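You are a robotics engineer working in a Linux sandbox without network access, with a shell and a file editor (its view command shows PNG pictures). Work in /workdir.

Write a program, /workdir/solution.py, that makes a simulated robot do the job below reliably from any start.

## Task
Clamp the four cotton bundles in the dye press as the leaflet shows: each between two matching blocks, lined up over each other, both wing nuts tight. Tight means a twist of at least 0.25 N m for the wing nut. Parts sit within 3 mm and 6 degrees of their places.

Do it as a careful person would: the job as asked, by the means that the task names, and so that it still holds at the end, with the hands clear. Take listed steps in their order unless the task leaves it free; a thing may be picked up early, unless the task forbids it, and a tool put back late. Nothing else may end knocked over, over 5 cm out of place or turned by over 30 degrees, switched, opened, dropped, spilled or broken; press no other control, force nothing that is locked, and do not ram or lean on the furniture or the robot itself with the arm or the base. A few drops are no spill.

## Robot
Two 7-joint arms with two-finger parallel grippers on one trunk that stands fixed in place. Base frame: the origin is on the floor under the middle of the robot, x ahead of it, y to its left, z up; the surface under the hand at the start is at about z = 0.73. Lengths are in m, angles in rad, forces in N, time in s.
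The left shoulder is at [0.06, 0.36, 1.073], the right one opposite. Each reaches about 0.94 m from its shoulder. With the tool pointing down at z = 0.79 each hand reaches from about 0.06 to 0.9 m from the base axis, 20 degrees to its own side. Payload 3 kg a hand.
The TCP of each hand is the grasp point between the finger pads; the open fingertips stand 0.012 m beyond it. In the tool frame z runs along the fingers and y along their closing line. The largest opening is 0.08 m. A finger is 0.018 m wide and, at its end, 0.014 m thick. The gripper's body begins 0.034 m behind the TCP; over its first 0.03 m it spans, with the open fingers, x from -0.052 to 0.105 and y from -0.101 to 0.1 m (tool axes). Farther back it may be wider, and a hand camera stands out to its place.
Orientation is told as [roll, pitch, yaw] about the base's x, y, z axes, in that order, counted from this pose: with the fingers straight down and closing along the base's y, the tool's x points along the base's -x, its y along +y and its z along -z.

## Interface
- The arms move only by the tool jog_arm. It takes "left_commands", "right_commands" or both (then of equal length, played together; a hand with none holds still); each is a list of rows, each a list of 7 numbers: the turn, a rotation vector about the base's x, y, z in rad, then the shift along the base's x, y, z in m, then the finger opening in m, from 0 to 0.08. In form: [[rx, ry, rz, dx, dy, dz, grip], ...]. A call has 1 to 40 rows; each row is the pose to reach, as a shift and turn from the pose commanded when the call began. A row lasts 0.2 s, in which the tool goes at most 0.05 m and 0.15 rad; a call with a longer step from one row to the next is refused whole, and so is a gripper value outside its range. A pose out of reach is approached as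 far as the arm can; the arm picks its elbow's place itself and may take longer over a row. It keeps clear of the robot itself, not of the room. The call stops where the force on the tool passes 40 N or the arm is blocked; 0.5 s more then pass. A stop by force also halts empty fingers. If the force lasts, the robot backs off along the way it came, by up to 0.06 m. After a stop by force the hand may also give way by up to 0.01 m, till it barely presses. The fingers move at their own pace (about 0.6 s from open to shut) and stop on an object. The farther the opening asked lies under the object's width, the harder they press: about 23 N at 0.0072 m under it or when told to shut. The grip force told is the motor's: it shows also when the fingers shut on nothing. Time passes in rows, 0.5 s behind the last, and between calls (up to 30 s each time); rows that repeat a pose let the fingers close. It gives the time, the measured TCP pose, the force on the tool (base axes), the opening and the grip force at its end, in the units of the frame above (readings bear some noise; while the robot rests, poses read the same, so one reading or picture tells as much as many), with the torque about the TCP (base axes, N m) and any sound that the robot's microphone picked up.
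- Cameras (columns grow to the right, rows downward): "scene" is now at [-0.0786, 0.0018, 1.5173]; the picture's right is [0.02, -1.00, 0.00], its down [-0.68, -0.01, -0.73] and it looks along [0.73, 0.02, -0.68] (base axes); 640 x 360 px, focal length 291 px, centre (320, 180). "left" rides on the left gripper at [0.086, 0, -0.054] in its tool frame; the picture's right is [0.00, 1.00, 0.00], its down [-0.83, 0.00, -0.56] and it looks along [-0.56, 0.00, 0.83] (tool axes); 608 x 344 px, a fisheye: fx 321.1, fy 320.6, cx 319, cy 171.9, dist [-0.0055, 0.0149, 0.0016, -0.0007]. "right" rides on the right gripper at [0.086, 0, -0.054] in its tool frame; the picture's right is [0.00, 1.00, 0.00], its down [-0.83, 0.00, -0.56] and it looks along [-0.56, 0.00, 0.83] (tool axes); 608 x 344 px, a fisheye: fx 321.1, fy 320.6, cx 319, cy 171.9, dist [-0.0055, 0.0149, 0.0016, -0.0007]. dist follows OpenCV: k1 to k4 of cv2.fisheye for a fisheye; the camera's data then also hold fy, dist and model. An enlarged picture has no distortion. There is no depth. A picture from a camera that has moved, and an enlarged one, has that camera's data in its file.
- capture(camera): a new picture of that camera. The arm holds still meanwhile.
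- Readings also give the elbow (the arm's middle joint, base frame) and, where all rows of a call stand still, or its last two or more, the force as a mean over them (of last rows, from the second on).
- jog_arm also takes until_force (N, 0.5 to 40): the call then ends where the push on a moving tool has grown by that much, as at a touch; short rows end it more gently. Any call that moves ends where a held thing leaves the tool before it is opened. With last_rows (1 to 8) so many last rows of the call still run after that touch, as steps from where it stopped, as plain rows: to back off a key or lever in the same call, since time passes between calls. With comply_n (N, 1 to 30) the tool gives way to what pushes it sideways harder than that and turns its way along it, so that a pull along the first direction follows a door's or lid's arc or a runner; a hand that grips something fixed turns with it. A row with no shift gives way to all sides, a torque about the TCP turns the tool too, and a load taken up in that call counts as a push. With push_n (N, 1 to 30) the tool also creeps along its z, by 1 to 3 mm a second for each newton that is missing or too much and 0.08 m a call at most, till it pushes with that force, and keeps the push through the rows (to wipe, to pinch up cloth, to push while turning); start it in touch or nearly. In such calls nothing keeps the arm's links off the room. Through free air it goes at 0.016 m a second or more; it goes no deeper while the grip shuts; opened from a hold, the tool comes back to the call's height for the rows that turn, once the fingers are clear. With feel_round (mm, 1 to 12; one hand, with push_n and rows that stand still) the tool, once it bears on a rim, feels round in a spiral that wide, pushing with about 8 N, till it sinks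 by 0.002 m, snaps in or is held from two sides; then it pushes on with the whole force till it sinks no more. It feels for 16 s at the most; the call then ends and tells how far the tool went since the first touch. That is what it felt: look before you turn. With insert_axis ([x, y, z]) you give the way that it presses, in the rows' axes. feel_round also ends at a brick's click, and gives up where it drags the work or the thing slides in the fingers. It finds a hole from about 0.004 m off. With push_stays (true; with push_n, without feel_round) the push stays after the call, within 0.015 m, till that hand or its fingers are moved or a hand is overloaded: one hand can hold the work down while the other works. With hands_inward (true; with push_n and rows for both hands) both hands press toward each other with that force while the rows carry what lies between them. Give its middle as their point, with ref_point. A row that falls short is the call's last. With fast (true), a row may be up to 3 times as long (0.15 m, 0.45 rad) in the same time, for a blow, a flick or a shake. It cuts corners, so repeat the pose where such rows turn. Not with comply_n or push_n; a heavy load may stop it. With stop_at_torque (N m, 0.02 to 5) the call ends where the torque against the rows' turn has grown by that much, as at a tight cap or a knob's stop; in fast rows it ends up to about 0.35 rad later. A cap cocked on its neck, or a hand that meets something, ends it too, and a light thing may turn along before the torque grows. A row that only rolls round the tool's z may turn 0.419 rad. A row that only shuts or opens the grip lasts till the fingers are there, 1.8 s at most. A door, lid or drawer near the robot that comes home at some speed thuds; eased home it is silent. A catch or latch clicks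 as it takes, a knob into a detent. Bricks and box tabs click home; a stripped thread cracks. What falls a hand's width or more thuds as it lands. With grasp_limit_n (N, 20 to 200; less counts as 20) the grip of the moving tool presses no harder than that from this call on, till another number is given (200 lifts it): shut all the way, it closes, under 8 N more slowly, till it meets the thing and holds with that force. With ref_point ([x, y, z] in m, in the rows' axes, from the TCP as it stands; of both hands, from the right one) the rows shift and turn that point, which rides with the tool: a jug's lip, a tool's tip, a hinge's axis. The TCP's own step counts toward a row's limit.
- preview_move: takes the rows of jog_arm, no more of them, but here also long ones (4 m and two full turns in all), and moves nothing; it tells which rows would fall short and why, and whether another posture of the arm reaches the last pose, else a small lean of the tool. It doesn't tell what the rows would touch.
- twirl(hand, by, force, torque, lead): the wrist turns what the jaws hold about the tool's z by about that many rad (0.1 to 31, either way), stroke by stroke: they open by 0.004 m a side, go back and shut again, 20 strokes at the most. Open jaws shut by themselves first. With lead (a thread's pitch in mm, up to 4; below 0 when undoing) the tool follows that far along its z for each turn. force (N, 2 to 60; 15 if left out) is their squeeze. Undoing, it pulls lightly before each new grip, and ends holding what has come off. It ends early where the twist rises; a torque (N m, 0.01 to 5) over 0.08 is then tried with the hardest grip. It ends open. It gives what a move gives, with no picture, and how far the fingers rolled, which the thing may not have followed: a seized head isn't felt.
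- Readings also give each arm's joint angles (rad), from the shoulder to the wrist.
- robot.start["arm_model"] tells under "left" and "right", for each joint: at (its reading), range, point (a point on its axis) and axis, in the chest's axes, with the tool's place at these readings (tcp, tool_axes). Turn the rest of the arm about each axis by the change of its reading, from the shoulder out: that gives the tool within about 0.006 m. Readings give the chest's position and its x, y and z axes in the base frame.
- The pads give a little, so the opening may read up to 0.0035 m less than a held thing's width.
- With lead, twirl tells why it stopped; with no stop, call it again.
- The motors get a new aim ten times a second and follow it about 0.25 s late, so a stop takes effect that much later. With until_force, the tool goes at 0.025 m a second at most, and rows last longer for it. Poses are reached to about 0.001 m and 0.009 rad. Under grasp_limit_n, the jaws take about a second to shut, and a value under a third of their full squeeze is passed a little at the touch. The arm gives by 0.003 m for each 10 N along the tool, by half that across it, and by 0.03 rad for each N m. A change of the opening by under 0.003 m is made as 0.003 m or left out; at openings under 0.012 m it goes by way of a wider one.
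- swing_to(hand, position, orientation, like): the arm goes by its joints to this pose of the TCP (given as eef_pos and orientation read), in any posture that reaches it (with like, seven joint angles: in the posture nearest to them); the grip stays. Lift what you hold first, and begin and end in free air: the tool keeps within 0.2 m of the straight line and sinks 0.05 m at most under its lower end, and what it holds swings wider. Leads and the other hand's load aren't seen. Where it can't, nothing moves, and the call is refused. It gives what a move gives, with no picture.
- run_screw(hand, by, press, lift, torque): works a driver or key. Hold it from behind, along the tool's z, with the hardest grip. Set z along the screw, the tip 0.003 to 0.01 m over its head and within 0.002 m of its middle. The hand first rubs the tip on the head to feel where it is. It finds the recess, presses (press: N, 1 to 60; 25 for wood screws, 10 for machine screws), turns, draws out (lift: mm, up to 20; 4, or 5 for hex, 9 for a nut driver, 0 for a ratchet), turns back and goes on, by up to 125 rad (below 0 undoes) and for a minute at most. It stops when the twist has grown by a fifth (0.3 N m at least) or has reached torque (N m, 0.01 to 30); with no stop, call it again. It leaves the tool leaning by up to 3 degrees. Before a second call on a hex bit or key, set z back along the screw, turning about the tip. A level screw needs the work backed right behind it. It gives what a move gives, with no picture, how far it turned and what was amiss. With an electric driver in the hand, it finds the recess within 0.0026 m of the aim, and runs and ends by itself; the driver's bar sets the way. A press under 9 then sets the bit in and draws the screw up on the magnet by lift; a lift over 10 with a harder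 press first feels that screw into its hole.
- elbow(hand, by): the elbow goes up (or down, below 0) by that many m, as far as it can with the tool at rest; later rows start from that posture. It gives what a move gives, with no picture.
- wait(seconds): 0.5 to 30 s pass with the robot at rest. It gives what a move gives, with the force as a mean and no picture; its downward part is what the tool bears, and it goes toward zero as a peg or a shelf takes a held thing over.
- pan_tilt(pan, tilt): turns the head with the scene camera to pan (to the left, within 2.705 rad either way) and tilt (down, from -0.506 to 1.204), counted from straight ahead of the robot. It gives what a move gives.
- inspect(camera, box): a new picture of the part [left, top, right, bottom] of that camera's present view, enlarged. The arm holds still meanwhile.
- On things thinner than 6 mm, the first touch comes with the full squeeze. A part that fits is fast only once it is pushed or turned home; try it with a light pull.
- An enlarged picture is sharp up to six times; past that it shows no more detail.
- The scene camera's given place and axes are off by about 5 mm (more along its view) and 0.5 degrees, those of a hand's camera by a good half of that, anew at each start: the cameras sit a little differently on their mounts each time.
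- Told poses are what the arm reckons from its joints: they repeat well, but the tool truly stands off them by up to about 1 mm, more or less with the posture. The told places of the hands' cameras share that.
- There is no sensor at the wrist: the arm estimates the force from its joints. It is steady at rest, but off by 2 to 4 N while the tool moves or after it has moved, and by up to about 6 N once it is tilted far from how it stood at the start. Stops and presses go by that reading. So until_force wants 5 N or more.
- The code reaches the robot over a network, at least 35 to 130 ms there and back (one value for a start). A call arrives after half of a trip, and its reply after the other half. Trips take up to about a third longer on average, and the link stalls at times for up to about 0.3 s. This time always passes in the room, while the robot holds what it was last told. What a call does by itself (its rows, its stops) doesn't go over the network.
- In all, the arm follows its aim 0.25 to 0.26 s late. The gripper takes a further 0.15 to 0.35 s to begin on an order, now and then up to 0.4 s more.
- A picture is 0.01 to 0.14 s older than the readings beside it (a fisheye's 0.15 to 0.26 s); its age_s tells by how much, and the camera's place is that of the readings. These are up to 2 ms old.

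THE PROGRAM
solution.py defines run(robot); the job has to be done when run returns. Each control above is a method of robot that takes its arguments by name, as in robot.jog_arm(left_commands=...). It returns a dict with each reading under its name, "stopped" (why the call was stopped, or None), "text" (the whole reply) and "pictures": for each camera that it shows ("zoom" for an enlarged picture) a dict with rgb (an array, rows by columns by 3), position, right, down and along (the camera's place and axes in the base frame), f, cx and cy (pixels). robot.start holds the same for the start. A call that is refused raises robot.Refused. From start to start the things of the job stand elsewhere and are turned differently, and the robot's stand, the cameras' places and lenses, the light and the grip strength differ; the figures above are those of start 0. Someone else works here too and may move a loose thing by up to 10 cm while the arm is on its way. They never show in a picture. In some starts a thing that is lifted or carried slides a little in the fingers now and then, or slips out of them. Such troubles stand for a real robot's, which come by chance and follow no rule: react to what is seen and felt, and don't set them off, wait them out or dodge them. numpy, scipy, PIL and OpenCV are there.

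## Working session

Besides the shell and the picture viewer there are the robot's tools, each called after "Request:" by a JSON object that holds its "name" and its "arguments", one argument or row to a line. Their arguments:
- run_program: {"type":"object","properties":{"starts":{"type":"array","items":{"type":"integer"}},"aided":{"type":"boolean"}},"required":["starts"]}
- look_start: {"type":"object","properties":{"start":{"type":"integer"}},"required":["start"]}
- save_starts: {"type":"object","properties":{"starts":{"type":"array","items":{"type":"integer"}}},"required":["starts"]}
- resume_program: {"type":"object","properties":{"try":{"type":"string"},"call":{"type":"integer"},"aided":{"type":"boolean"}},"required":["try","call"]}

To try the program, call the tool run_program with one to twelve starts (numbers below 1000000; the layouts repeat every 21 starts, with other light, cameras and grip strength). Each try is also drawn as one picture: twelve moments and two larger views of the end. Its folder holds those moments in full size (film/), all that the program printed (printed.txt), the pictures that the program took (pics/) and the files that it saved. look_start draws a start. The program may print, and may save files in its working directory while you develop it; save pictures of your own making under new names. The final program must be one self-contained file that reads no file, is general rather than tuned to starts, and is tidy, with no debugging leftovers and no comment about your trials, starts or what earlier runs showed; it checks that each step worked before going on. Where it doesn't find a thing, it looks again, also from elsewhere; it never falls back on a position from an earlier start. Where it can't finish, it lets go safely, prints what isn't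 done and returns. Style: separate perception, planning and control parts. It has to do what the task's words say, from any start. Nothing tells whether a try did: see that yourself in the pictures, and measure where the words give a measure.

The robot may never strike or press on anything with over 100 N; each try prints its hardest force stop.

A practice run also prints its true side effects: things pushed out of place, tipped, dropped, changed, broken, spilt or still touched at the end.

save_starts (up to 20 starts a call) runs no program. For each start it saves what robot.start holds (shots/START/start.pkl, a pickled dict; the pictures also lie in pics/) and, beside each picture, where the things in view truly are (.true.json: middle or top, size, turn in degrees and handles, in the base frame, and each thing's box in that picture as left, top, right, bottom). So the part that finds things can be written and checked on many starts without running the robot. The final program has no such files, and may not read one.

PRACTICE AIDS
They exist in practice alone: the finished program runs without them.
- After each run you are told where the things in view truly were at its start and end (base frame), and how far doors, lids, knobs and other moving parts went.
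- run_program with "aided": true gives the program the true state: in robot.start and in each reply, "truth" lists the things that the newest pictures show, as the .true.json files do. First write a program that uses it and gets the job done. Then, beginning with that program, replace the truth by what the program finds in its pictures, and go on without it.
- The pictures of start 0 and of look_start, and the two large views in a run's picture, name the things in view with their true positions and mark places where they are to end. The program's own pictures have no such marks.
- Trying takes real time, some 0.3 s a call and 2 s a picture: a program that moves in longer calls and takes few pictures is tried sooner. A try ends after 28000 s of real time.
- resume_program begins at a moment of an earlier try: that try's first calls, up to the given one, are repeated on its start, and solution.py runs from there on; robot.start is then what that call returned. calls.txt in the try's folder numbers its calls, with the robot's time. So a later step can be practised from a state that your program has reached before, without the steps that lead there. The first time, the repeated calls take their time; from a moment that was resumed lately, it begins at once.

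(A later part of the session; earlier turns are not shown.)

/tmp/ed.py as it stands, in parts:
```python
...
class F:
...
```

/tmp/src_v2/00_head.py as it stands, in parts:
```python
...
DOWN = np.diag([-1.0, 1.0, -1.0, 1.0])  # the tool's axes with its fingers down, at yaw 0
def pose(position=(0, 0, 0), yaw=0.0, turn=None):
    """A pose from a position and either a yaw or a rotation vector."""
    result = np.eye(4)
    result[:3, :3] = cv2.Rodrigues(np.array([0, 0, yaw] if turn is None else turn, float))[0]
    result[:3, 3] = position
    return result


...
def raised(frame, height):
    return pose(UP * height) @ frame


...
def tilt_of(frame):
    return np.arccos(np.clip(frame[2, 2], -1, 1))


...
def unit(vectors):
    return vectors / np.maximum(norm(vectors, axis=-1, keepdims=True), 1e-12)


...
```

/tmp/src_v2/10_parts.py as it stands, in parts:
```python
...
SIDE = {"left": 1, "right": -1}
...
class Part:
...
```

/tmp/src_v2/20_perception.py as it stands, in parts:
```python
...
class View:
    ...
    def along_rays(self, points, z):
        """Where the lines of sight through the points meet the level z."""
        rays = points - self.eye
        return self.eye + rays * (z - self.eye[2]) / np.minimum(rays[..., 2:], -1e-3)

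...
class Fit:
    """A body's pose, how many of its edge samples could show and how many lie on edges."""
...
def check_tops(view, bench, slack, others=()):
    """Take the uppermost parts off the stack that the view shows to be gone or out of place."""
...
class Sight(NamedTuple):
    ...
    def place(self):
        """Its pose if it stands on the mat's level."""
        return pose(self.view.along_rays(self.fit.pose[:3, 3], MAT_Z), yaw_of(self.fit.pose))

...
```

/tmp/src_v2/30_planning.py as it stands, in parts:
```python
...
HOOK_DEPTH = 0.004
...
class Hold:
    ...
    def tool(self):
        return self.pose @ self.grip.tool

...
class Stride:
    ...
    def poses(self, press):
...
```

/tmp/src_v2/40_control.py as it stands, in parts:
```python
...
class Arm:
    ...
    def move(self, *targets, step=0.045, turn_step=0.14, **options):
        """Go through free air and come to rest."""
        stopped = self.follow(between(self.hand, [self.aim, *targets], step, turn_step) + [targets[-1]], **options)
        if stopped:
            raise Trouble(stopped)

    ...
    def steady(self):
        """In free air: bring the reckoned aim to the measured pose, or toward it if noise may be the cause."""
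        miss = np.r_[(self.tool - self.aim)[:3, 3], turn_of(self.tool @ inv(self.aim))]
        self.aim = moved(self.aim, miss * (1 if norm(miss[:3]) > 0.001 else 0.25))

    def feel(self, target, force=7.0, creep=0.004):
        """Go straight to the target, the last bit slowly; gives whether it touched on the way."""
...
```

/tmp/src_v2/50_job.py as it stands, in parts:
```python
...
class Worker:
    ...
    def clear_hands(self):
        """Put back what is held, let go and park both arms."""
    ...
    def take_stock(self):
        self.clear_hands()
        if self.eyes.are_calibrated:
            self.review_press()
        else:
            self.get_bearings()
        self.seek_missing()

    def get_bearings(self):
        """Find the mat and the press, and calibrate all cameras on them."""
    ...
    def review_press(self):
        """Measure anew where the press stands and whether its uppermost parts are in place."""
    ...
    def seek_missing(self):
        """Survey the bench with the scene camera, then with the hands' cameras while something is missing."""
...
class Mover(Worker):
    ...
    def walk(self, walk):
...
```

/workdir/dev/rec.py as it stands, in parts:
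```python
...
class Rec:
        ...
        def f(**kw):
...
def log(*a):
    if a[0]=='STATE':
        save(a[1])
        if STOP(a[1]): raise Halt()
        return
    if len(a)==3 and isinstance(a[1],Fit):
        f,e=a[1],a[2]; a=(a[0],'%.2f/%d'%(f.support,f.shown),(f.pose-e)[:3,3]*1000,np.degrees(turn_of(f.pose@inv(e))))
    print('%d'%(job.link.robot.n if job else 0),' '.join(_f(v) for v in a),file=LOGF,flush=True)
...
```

```bash
cd /workdir && PYTHONPATH=dev python3 - <<'EOF'
from ed import F
with F('30') as f:
    f('"""Whether the forearm, which bulges to the left at the wrist, is clear; it only comes low when the tool leans."""',
      '"""Whether the forearm, which bulges inward at the wrist, is clear; it only comes low when the tool leans."""')
    f('axes = [unit(elbow - wrist), np.cross(ahead, tool[:3, 2])]','axes = [unit(elbow - wrist), SIDE[hand] * np.cross(tool[:3, 2], ahead)]')
with F('20') as f:
    f('''    """A part of that kind that has fallen on the press, or None."""
    fits, bare''','''    """A part of that kind that has fallen on the press, or None."""
    def is_new(fit):
        middle = Part(kind, fit.pose).middle
        known = [part.middle for part in [*bench.loose, *map(bench.placed, bench.tops)] if part.kind is kind]
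        return all(norm(view.along_rays(middle, other[2]) - other) > 0.01 for other in known)

    fits, bare''')
    f('''    best = max(fits, key=lambda fit: fit.evidence)
    log("stray"''','''    best = max(filter(is_new, fits), key=lambda fit: fit.evidence, default=Fit(bench.press, 100, 0))
    log("stray"''')
with F('50') as f:
    f('''        try:
            arm.move(*waypoints, step=0.045 if tilt_of(tool @ DOWN) < 0.3 else 0.02)
        except Trouble:
            if arm.load is None or arm.is_holding:
                self.bench.snags.append(tool)
            raise
        arm.steady()
        return arm
''','''        self.approach(arm, *waypoints)
        arm.steady()
        return arm

    def approach(self, arm, *waypoints):
        """Go through free air; a pose that the arm fails to get to is remembered."""
        try:
            arm.move(*waypoints, step=0.045 if tilt_of(waypoints[-1] @ DOWN) < 0.3 else 0.02)
        except Trouble:
            if arm.load is None or arm.is_holding:
                self.bench.snags.append(waypoints[-1])
            raise
''')
    f('''        self.clear_hands()
        if self.eyes.are_calibrated:
            self.review_press()
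        else:
            self.get_bearings()
        self.seek_missing()
''','''        """Find out where everything is, and whether the uppermost parts in the press are still in place."""
        self.clear_hands()
        view = self.review_press() if self.eyes.are_calibrated else self.get_bearings()
        self.seek_missing()  # first, as a part that has fallen on the press hides others
        missing = self.bench.missing
        check_tops(view, self.bench, 0.0005)
        if self.bench.missing != missing:
            self.seek_missing()
''')
    f('''        """Measure anew where the press stands and whether its uppermost parts are in place."""''','''        """Measure anew where the press stands; gives a view of it."""''')
    f('''        check_tops(view, bench, 0.0005)

    def seek''','''        return view

    def seek''')
    f('''        arm.move(tool @ pose((0, 0, -kind.height - 0.003)))
        arm.feel(tool, creep=0)
        if norm((arm.tool - tool)[:3, 3]) > 0.003:
''','''        self.approach(arm, tool @ pose((0, 0, -kind.height - 0.003)))
        arm.feel(tool, creep=0)
        if norm((arm.tool - tool)[:3, 3]) > 0.003:
            bench.snags.append(tool)
''')
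    f('''        arm.move(raised(path[0], 2 * HOOK_DEPTH), step=0.02)''','''        self.approach(arm, raised(path[0], 2 * HOOK_DEPTH))''')
    f('''            self.bench.press = stride.poses(self.bench.press)[-1]
            self.review_press()
        self.seek_missing()
''','''            self.bench.press = stride.poses(self.bench.press)[-1]
            if stride is not walk.strides[-1]:
                self.review_press()
        self.take_stock()
''')
EOF
grep -n "def take_stock" -A32 src/50_job.py; sed -n '/^def restore/,$p' dev/rec.py; for r in runs/075* runs/073_start127 runs/073_start131 runs/072_start127 runs/072_start131; do [ -d $r ] && echo $r $(ls $r | grep state_ | sed 's/state_//; s/.pkl//' | sort -n | head -1); done
```

```text
58:    def take_stock(self):
59-        """Find out where everything is, and whether the uppermost parts in the press are still in place."""
60-        self.clear_hands()
61-        view = self.review_press() if self.eyes.are_calibrated else self.get_bearings()
62-        self.seek_missing()  # first, as a part that has fallen on the press hides others
63-        missing = self.bench.missing
64-        check_tops(view, self.bench, 0.0005)
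65-        if self.bench.missing != missing:
66-            self.seek_missing()
67-
68-    def get_bearings(self):
69-        """Find the mat and the press, and calibrate all cameras on them."""
70-        mat = self.eyes.sight_mat()
71-        self.bench = Bench(mat.place)
72-        self.seek_missing()
73-        if self.bench.press is None:
74-            raise Trouble("the press isn't in view")
75-        self.clear_hands()
76-        sights, pads = [self.eyes.sight_press("scene", self.bench.press)], []
77-        press = sights[0].place
78-        for hand in HANDS:
79-            for turn in (1.2, -0.4):
80-                self.travel(hand, lookout(hand, press[:3, 3], turn), MAX_OPENING)
81-                sights.append(self.eyes.sight_press(hand, press))
82-            pads.append(self.eyes.sight_pads(hand))
83-        either_way = [[sight.turned(yaw) for sight in sights] for yaw in (0, np.pi)]
84-        sights = max(either_way, key=lambda way: sum(sight.fit.support for sight in way))
85-        self.bench = Bench(*self.eyes.calibrate([mat, *sights, *pads]))
86-
87-    def review_press(self):
88-        """Measure anew where the press stands; gives a view of it."""
89-        bench = self.bench
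90-        hand = min(HANDS, key=lambda hand: norm((self.arms[hand].aim - bench.press)[:3, 3]))
def restore(robot,path):
    d=pickle.load(gzip.open(path,'rb')); K={k.name:k for k in KINDS}; P=lambda ps:[Part(K[n],T) for n,T in ps]
    robot.start=dict(robot.start); robot.start['pictures']=d['lenses']
    job=Fitter(robot); job.bench=Bench(d['mat'],d['press'],[STEPS[i] for i in d['stack']],P(d['loose']))
    job.eyes.corrections,job.eyes.mounts,job.link.offsets=d['corr'],d['mounts'],d['offs']; job.eyes.are_calibrated=True
    for h,(aim,op) in d['arms'].items():
        a=job.arms[h]; a.aim,a.opening=aim,op
        if norm((a.aim-a.tool)[:3,3])>0.0015: a.aim=a.tool
    return job

Arm.force=property(lambda s:np.array(s.link.readings[s.hand+"_contact_force"]))
runs/075_start147 34
runs/075_start149 34
runs/075_start150 35
runs/075_start151 34
runs/075_start153 34
runs/075_start154 34
runs/075_start155 39
runs/075_start156 34
runs/075_start158 38
runs/075_start159 35
runs/075_start160 36
runs/075_start178 39
runs/072_start127 35
runs/072_start131 40
```

```bash
cd /workdir && wc -l src/*.py && cat src/30_planning.py
```

```text
   236 src/00_head.py
   354 src/10_parts.py
   692 src/20_perception.py
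   682 src/30_planning.py
   181 src/40_control.py
   438 src/50_job.py
  2583 total
# ======================================================================================
# Planning
# ======================================================================================

UPPER_ARM, FOREARM, WRIST_OFFSET, TOOL_LENGTH = 0.3266, 0.3928, 0.088, 0.207
EASY_STRETCH, FULL_STRETCH = 0.695, 0.711
WRIST_MIDDLE, WRIST_RANGE = 0.785, 3.0  # the last 0.14 rad of that range come from the elbow
OVER_RODS = MAT_Z + ROD_TOP + 0.04
HOVER = 0.04
CLEARANCE = 0.003
SPARE_OPENING, ROD_OPENING = 0.01, 0.04
HOOK_DEPTH = 0.004
OPEN_MAT = 0.09  # this far from the press the hand has room at any turn
TRAILS = (0.35, 0.2, 0.7)  # how far behind the hook a dragged plank pivots: likely, at least, at most
WALK_COST = 3  # moving the press is as much work as moving this many parts
PARKED_JOINTS = (-0.53, -0.33, 0.0, 2.68, 0.0, 0.78, -0.83)


def shoulder(hand):
    return np.array([0.06, 0.36 * SIDE[hand], 1.073])


def bearing(hand, point):
    x, y = point[:2] - shoulder(hand)[:2]
    return np.arctan2(y, x)


def tool_pose(position, yaw, lean=(0, 0, 0)):
    """The tool pointing down at that yaw, then leant by a level rotation vector."""
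    return pose(position, turn=lean) @ pose(yaw=yaw) @ DOWN


def middle_yaw(hand, point):
    """The tool's yaw at that point when the wrist is in the middle of its range."""
    return bearing(hand, point) - SIDE[hand] * WRIST_MIDDLE


def yaw_and_lean(hand, tool):
    """The reverse of tool_pose, with the yaw counted so that it lies in the wrist's range."""
    middle = middle_yaw(hand, tool[:3, 3])
    yaw = middle + wrap(yaw_of(tool @ DOWN) - middle)
    return yaw, turn_of(tool @ DOWN @ pose(yaw=-yaw))


def arm_joints(hand, tool):
    """With the elbow up: where the elbow and the wrist are, and the direction from the wrist to the tool's axis."""
    axis, root = tool[:3, 2], shoulder(hand)
    flange, elbow = tool[:3, 3] - TOOL_LENGTH * axis, root
    for _ in range(3):
        ahead = unit(flange - elbow - axis * (axis @ (flange - elbow)))
        wrist = flange - WRIST_OFFSET * ahead
        stretch, line = norm(wrist - root), unit(wrist - root)
        along = min(UPPER_ARM, (stretch ** 2 + UPPER_ARM ** 2 - FOREARM ** 2) / (2 * stretch))
        elbow = root + along * line + np.sqrt(max(0, UPPER_ARM ** 2 - along ** 2)) * unit(UP - line * line[2])
    return elbow, wrist, ahead


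def posture(hand, tool):
    """The wrist's distance from the shoulder, its roll off the middle and its bend."""
    elbow, wrist, ahead = arm_joints(hand, tool)
    roll = wrap(np.arctan2(-ahead @ tool[:3, 1], -ahead @ tool[:3, 0]) + SIDE[hand] * WRIST_MIDDLE)
    return norm(wrist - shoulder(hand)), roll, np.arctan2((wrist - elbow) @ ahead, (wrist - elbow) @ tool[:3, 2])


def strain(hand, tool):
    """How near a pose is to the arm's limits: 0 where it is easy, infinite where it is out of reach."""
    stretch, roll, bend = posture(hand, tool)
    if not (0.25 < stretch < FULL_STRETCH and abs(roll) < WRIST_RANGE and bend > 0.1):
        return np.inf
    return 40 * max(0, stretch - EASY_STRETCH) + max(0, abs(roll) - 2.7)


def reaches(hand, point):
    return posture(hand, tool_pose(point, 0))[0] < (EASY_STRETCH + FULL_STRETCH) / 2


def outstretched(hand, point, yaw):
    """Tool poses at the point, first upright, then with the fingers pointing more and more along that yaw."""
    return [tool_pose(point, yaw - SIDE[hand] * turn) @ pose(turn=(0, lean, 0)) for turn, lean in
            [(0, 0), (np.pi / 2, 0), (-np.pi / 2, 0)] + [(np.pi, lean) for lean in np.arange(0, 0.95, 0.1)]]


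def parking(hand):
    return tool_pose((0.40, 0.56 * SIDE[hand], 0.98), -0.3 * SIDE[hand])


def lookout(hand, point, turn, height=0.32, slant=0.45):
    """A tool pose in reach whose camera sees the point from that high, turned that far off the arm's line."""
    tool = tool_pose((0, 0, 0), bearing(hand, point) - SIDE[hand] * turn)
    tool[:3, 3] = point - apply(tool, CAMERA_AT + height * np.array([-np.tan(slant), 0, 1]))
    while posture(hand, tool)[0] > EASY_STRETCH:
        tool[:2, 3] -= 0.01 * heading(bearing(hand, tool[:3, 3]))
    return tool


def nearer_hand(point):
    return min(HANDS, key=lambda hand: norm(point - shoulder(hand)))


def hand_gap(tool, opening, surroundings):
    """How far the hand is from its surroundings; the fingertips may come nearer end on."""
    limits = np.array(finger_boxes(opening) + list(HAND_BOXES))
    limits[:, 2] = np.minimum(limits[:, 2], FINGER_TIP - CLEARANCE - 0.001)
    middles, halves = limits.mean(2), np.ptp(limits, axis=2) / 2
    corners = apply(tool, middles[:, None] + halves[:, None] * grid(*[(-1, 1)] * 3)).reshape(-1, 3)
    x, y, z = points = apply(inv(tool), surroundings.points).T
    points = points[:, (np.abs(x) < 0.15) & (np.abs(y) < 0.15) & (z < 0.03)]
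    gaps = np.maximum.reduce([np.abs(points[axis] - middles[:, axis, None]) - halves[:, axis, None]
                              for axis in range(3)])
    return min(surroundings.gap(corners), gaps.min(initial=1))


def clears_forearm(hand, tool, surroundings, place=EYE):
    """Whether the forearm, which bulges inward at the wrist, is clear; it only comes low when the tool leans."""
    lean = tilt_of(tool @ DOWN)
    if lean < 0.1:
        return True
    elbow, wrist, ahead = arm_joints(hand, tool)
    axes = [unit(elbow - wrist), SIDE[hand] * np.cross(tool[:3, 2], ahead)]
    middles = wrist + grid(np.arange(0, 0.25, 0.03), (0, 0.03, 0.06, 0.09)) @ axes
    return surroundings.gap(apply(inv(place), middles)) > 0.05 + 0.025 * lean


def between(hand, poses, step, turn_step):
    """Tool poses in short steps from the first of the poses through the others."""
    path = []
    for start, end in zip(poses, poses[1:]):
        (yaw0, lean0), (yaw1, lean1) = yaw_and_lean(hand, start), yaw_and_lean(hand, end)
        shift = end[:3, 3] - start[:3, 3]
        turn = abs(yaw1 - yaw0) + 1.8 * norm(lean1 - lean0)
        count = int(np.ceil(max(norm(shift) / step, turn / turn_step, 1)))
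        path += [tool_pose(start[:3, 3] + s * shift, yaw0 + s * (yaw1 - yaw0), lean0 + s * (lean1 - lean0))
                 for s in np.arange(1, count + 1) / count]
    return path


def route(hand, start, end, opening, load, surroundings):
    """Waypoints from start to end, as low as they can be with the hand and its load well clear."""
    def is_clear(tool):
        room = min(0.015, 0.002 + 0.3 * min(norm((tool - other)[:2, 3]) for other in (start, end)))
        return hand_gap(tool, opening, surroundings) > room and clears_forearm(hand, tool, surroundings) and (
            load is None or load.kind.shape.gap(apply(inv(tool @ load.pose), surroundings.points)) > room)

    lowest = max(start[2, 3], end[2, 3])
    for z in np.r_[np.arange(lowest, OVER_RODS + 0.03, 0.02), max(lowest, OVER_RODS + 0.05)]:
        level = [at_height(start, z), at_height(end, z)]
        if all(map(is_clear, between(hand, level, 0.015, 0.1))):
            break
    return level + [end]


def clearing_height(part, press):
    """How far a part is lifted before it is carried; one that sits on the rods has to leave them."""
    rods = apply(inv(part.pose) @ press, [[x, 0, part.pose[2, 3] - MAT_Z] for x in (-ROD_X, ROD_X)])
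    if part.kind in ON_RODS and part.kind.shape.gap(rods) < 0.003:
        return max(0.02, MAT_Z + ROD_TOP + 0.018 - part.pose[2, 3])
    return HOVER


def viewing_height(kind):
    """How far over its grip the hand's camera sees the whole of a part."""
    return max(HOVER, 0.7 * kind.radius)


def entry_height(step):
    """How far over its place a part meets the rods' tips or the rim of its pocket."""
    return ROD_TOP - step.pose[2, 3] if step.kind in ON_RODS else POCKET_DEPTH


def landmark_of(step):
    """The body, in the frame of the press, that a small part has to fit on or into; None if it only lies."""
    if step.kind in (WASHER, NUT):
        return ROD_TIP, pose((step.pose[0, 3], 0, 0))
    holders = [Part(BASE, EYE)] + [other for other in STEPS if other.kind is BOARD]
    return next((holder.body for holder in holders if holder.pose[2, 3] < step.pose[2, 3]
                 < holder.pose[2, 3] + holder.kind.height), None)


# ---- Gripping and moving parts

@dataclass
class Hold:
    """A way for a hand to hold a part that lies at a pose."""
    hand: str
    grip: Grip
    pose: np.ndarray
    cost: float

    @property
    def tool(self):
        return self.pose @ self.grip.tool

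    @property
    def opening(self):
        return self.grip.width + SPARE_OPENING


def holds(part, surroundings, hands, grips):
    """The holds on a part that are in reach and leave the open hand clear; deep, firm ones cost least."""
    found = []
    for frame, grip in product([unrolled(part.pose) @ turn for turn in part.kind.turns()], grips):
        tool = frame @ grip.tool
        if tilt_of(tool @ DOWN) > 1.1:
            continue
        able = [Hold(hand, grip, frame, strain(hand, tool) + 20 * grip.tool[2, 3] + (not grip.is_firm))
                for hand in hands]
        able = [hold for hold in able if hold.cost < np.inf and clears_forearm(hold.hand, tool, surroundings)]
        gap = hand_gap(tool, able[0].opening, surroundings) if able else 0
        if gap >= CLEARANCE:
            found += [replace(hold, cost=hold.cost + 300 * max(0, 0.004 - gap)) for hold in able]
    return found


def firm_grips(part):
    return [grip for grip in part.kind.grips if grip.is_firm and tilt_of(part.pose) < 0.01]


def useful_grips(part):
    """The grips with which a part can be fitted into the press, stood upright or laid flat."""
    if is_on_side(part.pose):
        return [grip for grip in part.kind.grips if (part.kind.tipping @ grip.tool)[2, 0] > 0.7]
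    return firm_grips(part) or part.kind.grips


@dataclass
class Transfer:
    part: Part
    take: Hold
    put: Hold
    step: Part = None  # the leaflet's step that it does, if any

    @property
    def cost(self):
        turn = yaw_and_lean(self.take.hand, self.take.tool)[0] - yaw_and_lean(self.put.hand, self.put.tool)[0]
        return self.take.cost + self.put.cost + 0.2 * abs(turn) + norm((self.take.pose - self.put.pose)[:3, 3])


def best_transfer(parts, goals, bench, firm=True):
    """The cheapest way to bring one of the parts to one of the goal poses in one go, or None."""
    transfers = []
    for part in parts:
        surroundings = bench.without(part).surroundings()
        takes = holds(part, surroundings, HANDS, firm_grips(part) if firm else part.kind.grips)
        hands, grips = {take.hand for take in takes}, {take.grip for take in takes}
        puts = [hold for goal in goals for hold in holds(Part(part.kind, goal), surroundings, hands, grips)]
        transfers += [Transfer(part, take, put) for take, put in product(takes, puts)
                      if take.hand == put.hand and take.grip is put.grip
                      and not (bench.shuns(take.tool) or bench.shuns(put.tool))]
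    return min(transfers, key=lambda transfer: transfer.cost, default=None)


def goal_poses(step, press):
    """The poses that a step allows; a nut can be set on at any turn."""
    return swivelled(press @ step.pose, np.arange(6 if step.kind is NUT else 1) * np.pi / 6)


def free_spots(part, bench, taken):
    """Spots clear of the outlines taken; first those that are near, roomy and away from the table's edge."""
    radius = min(part.kind.radius, 0.05)
    local = grid(*[np.linspace(-far, far, round(far / 0.004)) for far in WORK_SIZE / 2 - radius - 0.004])
    past = box_gap(local, MAT_SIZE / 2)
    local = np.c_[local, -MAT_THICKNESS * (past > 0)][np.abs(past - 0.005) > radius + 0.008]
    spots = apply(bench.mat, local)
    room = np.min([outline_gaps(spots, outline) for outline in taken], 0) - radius
    costs = (norm(spots - part.middle, axis=1) + 40 * np.maximum(0, 0.03 - room)
             + 10 * np.maximum(0, 0.06 - local[:, 0] - MAT_SIZE[0] / 2) + 8 * np.maximum(0, spots[:, 0] - 0.75))
    spots = spots[[index for index in np.argsort(costs) if room[index] > 0.01]]
    while len(spots):
        yield spots[0]
        spots = spots[norm(spots - spots[0], axis=1) > 0.025]
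    for step in bench.stack:
        if step.kind is BAR and not is_on_side(part.pose):
            yield apply(bench.press @ step.pose, UP * BAR.height)


def best_move(part, bench, suits, attitude, release, keep_clear=()):
    """A transfer to a free spot where the part, let go in one attitude and resting in another, suits; or None."""
    kind, others = part.kind, [bench.base, *bench.without(part).loose]
    taken = [other.footprint for other in others] + list(keep_clear)
    hands = {hold.hand for hold in holds(part, bench.without(part).surroundings(), HANDS, kind.grips)}
    yaws = np.arange(0, 2 * np.pi / (1 if is_on_side(part.pose) else kind.folds) - 0.01, np.pi / 6)

    def is_free(rest):
        past = past_mat(bench.mat, with_z(rest.footprint, 0))
        return rest.pose[2, 3] > MAT_Z + BASE_TOP or not (
            past.min() < 0 < past.max() or in_the_way(taken, [rest], 0.009)
            or in_the_way([rest.footprint], others, 0.009))

    for spot in free_spots(part, bench, taken):
        if any(reaches(hand, spot + UP * FINGER_TIP) for hand in hands):
            rests = [Part(kind, pose(spot, yaw) @ attitude) for yaw in yaws]
            goals = [rest.pose @ inv(attitude) @ release for rest in rests if is_free(rest) and suits(rest)]
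            transfer = goals and best_transfer([part], goals, bench, firm=False)
            if transfer:
                return transfer
    return None


def settled(frame, mat):
    """Where a part comes to rest that is let go at that pose."""
    if is_on_side(frame) or tilt_of(frame) < 0.01:
        return frame
    return at_height(levelled(frame), MAT_Z if past_mat(mat, frame[:3, 3]) < 0 else TABLE_Z)


def best_relay(part, goals, bench):
    """A move after which the part stands upright and can be brought to one of the goals in one go."""
    release = part.kind.tipping if is_on_side(part.pose) else EYE
    return best_move(part, bench, lambda rest: best_transfer([rest], goals, bench.without(part)), EYE, release)


def best_righting(part, bench):
    """A move after which a part that lies on its side stands upright."""
    return is_on_side(part.pose) and best_move(
        part, bench, lambda rest: stays_handy(rest, bench.without(part)), EYE, part.kind.tipping)


def stays_handy(part, bench):
    """Whether a part can still be gripped when its turn comes and the press is that much fuller."""
    turn = max(index for index, step in enumerate(STEPS) if step.kind is part.kind)
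    others = [other for other in bench.without(part).loose if other.kind in [step.kind for step in STEPS[turn:]]]
    return bool(holds(part, replace(bench, stack=STEPS[:turn], loose=others).surroundings(), HANDS, useful_grips(part)))
< truncated lines 331-390 >
...:
        path = [raised(hook_pose(hand, spot, side), -HOOK_DEPTH) for spot in np.linspace(hole, hole + way, 8)]
        if not bench.shuns(path[0]) and is_passable(hand, path, fixed):
            points = np.concatenate([apply(tool, HAND_POINTS) for tool in path])
            swept.append(hull(points[points[:, 2] < MAT_Z + NUT.height + 0.005]))
            return Drag(part, hand, path, swept, in_the_way(swept, bench.without(part).loose, 0.007))
    return None


def best_drag(part, bench):
    """The shortest drag, past the fewest other parts, after which a plank can be gripped with ease."""
    fixed = replace(bench, loose=[]).surroundings()

    def is_handy(frame):
        rest = Part(part.kind, frame)
        return (past_mat(bench.mat, apply(frame, [(-ROD_X, 0, 0), (ROD_X, 0, 0)])).max() < -0.01
                and any(strain(hold.hand, hold.tool) == 0 for hold in holds(rest, fixed, HANDS, firm_grips(rest))))

    drags = []
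    for end, yaw in product((-1, 1), yaw_of(bench.mat) + np.arange(-5, 6) * np.pi / 12):
        ways = (with_z(-length * heading(yaw), 0) for length in np.arange(0.03, 0.3, 0.01))
        way = next((way for way in ways if is_handy([*trailing(part.pose, end, way, TRAILS[0])][-1])), None)
        drags.append(way is not None and drag_of(part, end, way, bench))
    return min(filter(None, drags), default=None,
               key=lambda drag: norm((drag.path[-1] - drag.path[0])[:3, 3]) + 0.02 * len(drag.blockers))


@dataclass
class Sweep:
    """The shut fingertips push a small part along the mat; the path is the tool's."""
    part: Part
    hand: str
    path: list


def ways_out(part, bench, keep_clear):
    """The straight ways on which a part can slide to open mat that is in reach."""
    spot = with_z(part.middle[:2], MAT_Z + FINGER_TIP)
    for yaw in yaw_of(bench.press) + np.arange(24) * np.pi / 12:
        spots = spot + with_z(np.outer(np.arange(0, 0.3, 0.01), heading(yaw)), 0)
        gaps, past = outline_gaps(spots, bench.base.footprint), past_mat(bench.mat, spots)
        is_open = np.all([gaps > OPEN_MAT] + [outline_gaps(spots, outline) > OPEN_MAT / 2 for outline in keep_clear], 0)
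        end = 3 + np.argmax(is_open[3:])
        swept = hull(np.r_[part.footprint, part.footprint + (spots[end] - spot)[:2]])
        if (is_open[end] and gaps[:end].min() > min(gaps[0], part.kind.radius) - 0.001
                and past[end] < max(-0.04, past[0] + 0.003) and reaches(nearer_hand(spots[end]), spots[end])
                and not in_the_way([swept], bench.without(part).loose, 0.003)):
            yield spots[end] - spot


def sweep_along(ways, part, tips_at, bench):
    """The first sweep, with the fingertips at that height, that meets a part most squarely; None if there is none."""
    everything, others = bench.surroundings(), bench.without(part).surroundings()
    upright = top_grips(0, 0.001, np.arange(4) * np.pi / 2)
    for aside, way in product(sorted(np.arange(-3, 4) * 0.005, key=abs), ways):
        frame = pose(with_z(part.middle[:2], tips_at - 0.001), np.arctan2(way[1], way[0]))
        back = apply(inv(frame), with_z(part.footprint, 0))[:, 0].min()
        for hand, push in product(HANDS, upright + leaning(upright)):
            path = [frame @ pose((back + x, aside, 0)) @ push.tool for x in np.arange(-0.022, norm(way), 0.015)]
            if (not bench.shuns(path[0]) and is_passable(hand, path[:1], everything)
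                    and is_passable(hand, path, others)):
                return Sweep(part, hand, path)
    return None


def best_sweep(part, bench, keep_clear=()):
    """The shortest sweep to open mat of a small part that touches the mat."""
    return (part.kind not in PLANKS and abs(part.bottom - MAT_Z) < 0.005
            and sweep_along(sorted(ways_out(part, bench, keep_clear), key=norm), part, MAT_Z + 0.001, bench))


def best_toppling(part, bench):
    """A short push, high on its hub, that tips a nut off its wings and onto its side."""
    yaws = np.arctan2(*part.pose[1::-1, 2]) + np.array([0, -0.35, 0.35, -0.7, 0.7])
    return is_on_wings(part) and sweep_along(with_z(-0.01 * heading(yaws), 0), part, part.bottom + 0.01, bench)


# ---- Walking the press into reach

@dataclass
class Stride:
    """One end of the press is lifted by its rod, pulled, swung about the other end and pulled again."""
    end: int
    first_pull: float
    yaw: float
    last_pull: float

    def poses(self, press):
        def pulled(frame, length):
            return [frame @ pose((self.end * way, 0, 0)) for way in np.linspace(0, length, 2 + int(length / 0.04))]

        path = pulled(press, self.first_pull)
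        heel, swing = apply(path[-1], (-self.end * BASE_SIZE[0] / 2, 0, 0)), wrap(self.yaw - yaw_of(press))
        path += [swung(path[-1], heel, angle) for angle in np.linspace(0, swing, 2 + int(abs(swing) / 0.1))[1:]]
        return path + pulled(path[-1], self.last_pull)[1:]

    def tool_path(self, press, stack):
        """The hand that can do it with the least lean, and its poses; None if neither can."""
        tops = [step.top for step in stack if step.kind in ON_RODS and self.end * step.pose[0, 3] >= 0]
        if max(tops, default=0) > ROD_TOP - 0.01:
            return None
        rod = apply(press, (self.end * ROD_X, 0, max([ROD_TOP - 0.028, *tops]) + 0.014))
        options = [(tilt_of(tool @ DOWN) + posture(hand, tool)[0], hand, tool)
                   for hand in HANDS for tool in outstretched(hand, rod, bearing(hand, rod))]
        places, shape = self.poses(press), press_shape(tuple(stack))
        for _, hand, tool in sorted(options, key=lambda option: option[0]):
            path = [place @ inv(press) @ tool for place in places]
            if (all(strain(hand, frame) < 0.4 for frame in path)
                    and all(clears_forearm(hand, frame, shape, place) for frame, place in zip(path, places))
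                    and not (stack and hand_gap(inv(press) @ tool, ROD_OPENING, shape) < CLEARANCE)):
                return hand, path
        return None


@dataclass
class Walk:
    goal: np.ndarray
    strides: list
    swept: list
    blockers: list
    cost: float


def walk_of(strides, bench):
    """The walk that the strides make; None if they are out of reach or swing the press off the mat."""
    paths = [[bench.press]]
    for stride in strides:
        paths.append(stride.poses(paths[-1][-1]))
    swept = [apply(frame, with_z(BASE.outline, 0))[:, :2] for path in paths for frame in path]
    overhang = past_mat(bench.mat, with_z(swept, 0))
    if overhang.max() > overhang[0].max(initial=0) + 0.01 or not all(
            stride.tool_path(path[-1], bench.stack) for stride, path in zip(strides, paths)):
        return None
    blockers = in_the_way(swept, bench.loose, 0.007)
    effort = sum(1 + 40 * part.kind.radius for part in blockers) + 4 * norm(np.diff(swept, axis=0), axis=2).max(1).sum()
    return Walk(paths[-1][-1], strides, swept, blockers, WALK_COST + effort)


def stride_pairs(press, goal):
    """The ways to bring the press to the goal in two strides."""
    length = BASE_SIZE[0]
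    for end, overshoot in product((-1, 1), np.arange(0, 0.13, 0.02)):
        way = apply(inv(press) @ goal, (end * (length / 2 + overshoot), 0, 0)) * end + (length / 2, 0, 0)
        swing = np.arcsin(np.clip(way[1] / length, -1, 1))
        pull = way[0] - length * np.cos(swing)
        if abs(way[1]) < length and pull > -0.003:
            yield [Stride(end, max(0, pull), yaw_of(press) + swing, 0), Stride(-end, 0, yaw_of(goal), overshoot)]


def awkwardness(press, bench):
    """How many parts would have to be passed from hand to hand with the press there; infinite if out of reach."""
    total = 0
    for step in bench.to_do:
        place = apply(press @ step.pose, UP * FINGER_TIP)
        putters = {hand for hand in HANDS if reaches(hand, place)}
        takers = {hand for hand in HANDS for part in bench.loose if part.kind is step.kind
                  and (SIDE[hand] * part.middle[1] > 0 or reaches(hand, part.middle))}
        if not putters or (takers and not putters & takers):
            total += 1 if putters and step.kind not in PLANKS else np.inf
    return total


def crowding(press, bench):
    """About how many parts would lie too near the press there to be gripped."""
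    middles = apply(inv(press), np.reshape([part.middle for part in bench.loose], (-1, 3)))
    return np.clip(1 - box_gap(middles[:, :2], BASE_SIZE / 2) / 0.07, 0, 1).sum()


def stands(bench):
    """Poses on the mat at which the press would lie across before the robot."""
    goals = [pose((x, y, MAT_Z), yaw) for x, y, yaw in
             grid(np.arange(0.6, 0.765, 0.01), np.arange(-0.06, 0.065, 0.015), (-np.pi / 2, np.pi / 2))]
    return [goal for goal in goals if past_mat(bench.mat, apply(goal, with_z(BASE.outline, 0))).max() < 0.005]


def best_walk(bench):
    """The walk that brings the press to where it saves the most work; None where it is best left."""
    best, least = None, awkwardness(bench.press, bench)
    if least <= WALK_COST:
        return None
    goals = stands(bench)
    costs = [10 * awkwardness(goal, bench) + crowding(goal, bench) + 5 * norm((goal - bench.press)[:3, 3])
             for goal in goals]
    for cost, goal in sorted(zip(costs, goals), key=lambda entry: entry[0])[:40]:
        for strides in stride_pairs(bench.press, goal) if cost + WALK_COST + 1 < least else ():
            walk = walk_of(strides, bench)
            if walk and cost + walk.cost < least:
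                best, least = walk, cost + walk.cost
    return best if least < np.inf else best_approach(bench)


def single_strides(bench):
    return filter(None, (
        walk_of([Stride(end, pull, yaw_of(bench.press) + swing, pull)], bench)
        for end, pull, swing in product((-1, 1), np.arange(0.01, 0.075, 0.01), np.arange(-0.8, 0.9, 0.2))))


def best_approach(bench):
    """Where two strides don't suffice: the single one that brings the farther rod nearest."""
    def remoteness(walk):
        rods = apply(walk.goal, [[x, 0, ROD_TOP] for x in (-ROD_X, ROD_X)])
        return max(norm(rod - shoulder(nearer_hand(rod))) for rod in rods) + 0.003 * walk.cost

    return min(single_strides(bench), key=remoteness, default=None)


def best_retreat(part, bench):
    """The least walk of the press after which a part that it hems in can be gripped; None if there is none."""
    def frees(goal):
        nearer = replace(bench.without(part), press=pose(0.008 * unit(with_z((part.pose - goal)[:2, 3], 0))) @ goal)
        return awkwardness(goal, bench) < np.inf and holds(part, nearer.surroundings(), HANDS, part.kind.grips)

    def double_strides():
        for goal in sorted(filter(frees, stands(bench)), key=lambda goal: norm(goal - bench.press))[:40]:
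            yield from filter(None, (walk_of(strides, bench) for strides in stride_pairs(bench.press, goal)))

    if frees(bench.press):
        return None
    margin = min(0.007, part.gap(bench.base.footprint) - 0.001)
    return next((walk for walks in (single_strides(bench), double_strides())
                 for walk in sorted(walks, key=lambda walk: walk.cost)
                 if not in_the_way(walk.swept, [part], margin) and frees(walk.goal)), None)


# ---- What to do next

def stowings(parts, bench, keep_clear=(), press=None):
    """Moves that get the parts out of the way, then those for the neighbours that hem them in, then pushes."""
    yield from (best_stowing(part, bench, keep_clear, press) for part in parts)
    for part in parts:
        near = in_the_way([part.footprint], bench.without(part).loose, 0.025)
        if near and best_stowing(part, bench.without(*near), keep_clear, press):
            room = polygon(part.kind.radius + 0.02, 12) + part.middle[:2]
            yield from (best_stowing(other, bench, [*keep_clear, room], press) for other in near)
    yield from (best_toppling(part, bench) or best_sweep(part, bench, keep_clear) for part in parts)


def draggings(parts, bench, keep_clear=(), press=None):
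    for drag in filter(None, (best_drag(part, bench) for part in parts if part.kind in PLANKS)):
        yield from stowings(drag.blockers, bench, [*keep_clear, *drag.swept], press)
        yield None if drag.blockers else drag


def clearings(part, goals, bench):
    """Moves that make room for passing a part from hand to hand."""
    others = bench.without(part).loose
    relay = best_relay(part, goals, bench.without(*others))
    if relay:
        room = polygon(part.kind.radius + 0.03, 12) + relay.put.pose[:2, 3]
        yield from stowings(in_the_way([room], others, 0.001), bench, [room])


def options(bench):
    """What could be done toward the leaflet's next step, the best first; None for what isn't possible."""
    step, strays = bench.to_do[0], in_the_way([bench.base.footprint], bench.loose, 1e-6)
    yield from stowings([part for part in strays if part.kind is not step.kind], bench)

    walk = best_walk(bench)
    later = replace(bench, press=walk.goal) if walk else bench
    cramped = [part for part in bench.loose if not stays_handy(part, later)]
    if walk:
        yield from stowings(walk.blockers + cramped, bench, walk.swept, walk.goal)
        yield from draggings(walk.blockers, bench, walk.swept, walk.goal)
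        yield walk
    yield from stowings([part for part in cramped if part.kind is not step.kind], bench)

    parts = [part for part in bench.loose if part.kind is step.kind]
    parts, goals = [part for part in parts if part in strays] or parts, goal_poses(step, bench.press)
    transfer = best_transfer(parts, goals, bench)
    yield transfer and replace(transfer, step=step)
    yield from (best_relay(part, goals, bench) for part in parts)
    yield from (best_righting(part, bench) for part in parts)
    yield from stowings([part for part in parts if part in cramped or 0.01 < tilt_of(part.pose) < 1.2], bench)
    yield from draggings(parts, bench)
    for part in parts:
        yield from clearings(part, goals, bench)
        yield best_sweep(part, bench)
    for walk in filter(None, (best_retreat(part, bench) for part in parts if part in cramped and part not in strays)):
        yield from stowings(walk.blockers, bench, walk.swept, walk.goal)
        yield walk


def next_action(bench):
    return next(filter(None, options(bench)), None)


# ---- Turning the nuts

def screwed(nut, angle):
    """A nut's pose after that clockwise turn on its thread."""
    return moved(nut, (0, 0, -THREAD_PITCH * angle / (2 * np.pi), 0, 0, -angle))


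def plan_stroke(hand, nut, angle=np.pi):
    """The tool pose on a nut's hub, and how much of the clockwise angle the wrist can turn from there."""
    hub = nut[:3, 3] + UP * (FINGER_TIP + 0.0035)
    middle, wanted = middle_yaw(hand, hub), np.clip(angle / 2, -1, 1)
    roll = wanted + wrap(yaw_of(nut) - HUB_FLAT - middle - wanted, np.pi)
    return tool_pose(hub, middle + roll), np.clip(angle, roll - 2.6, roll + 2.3)
```

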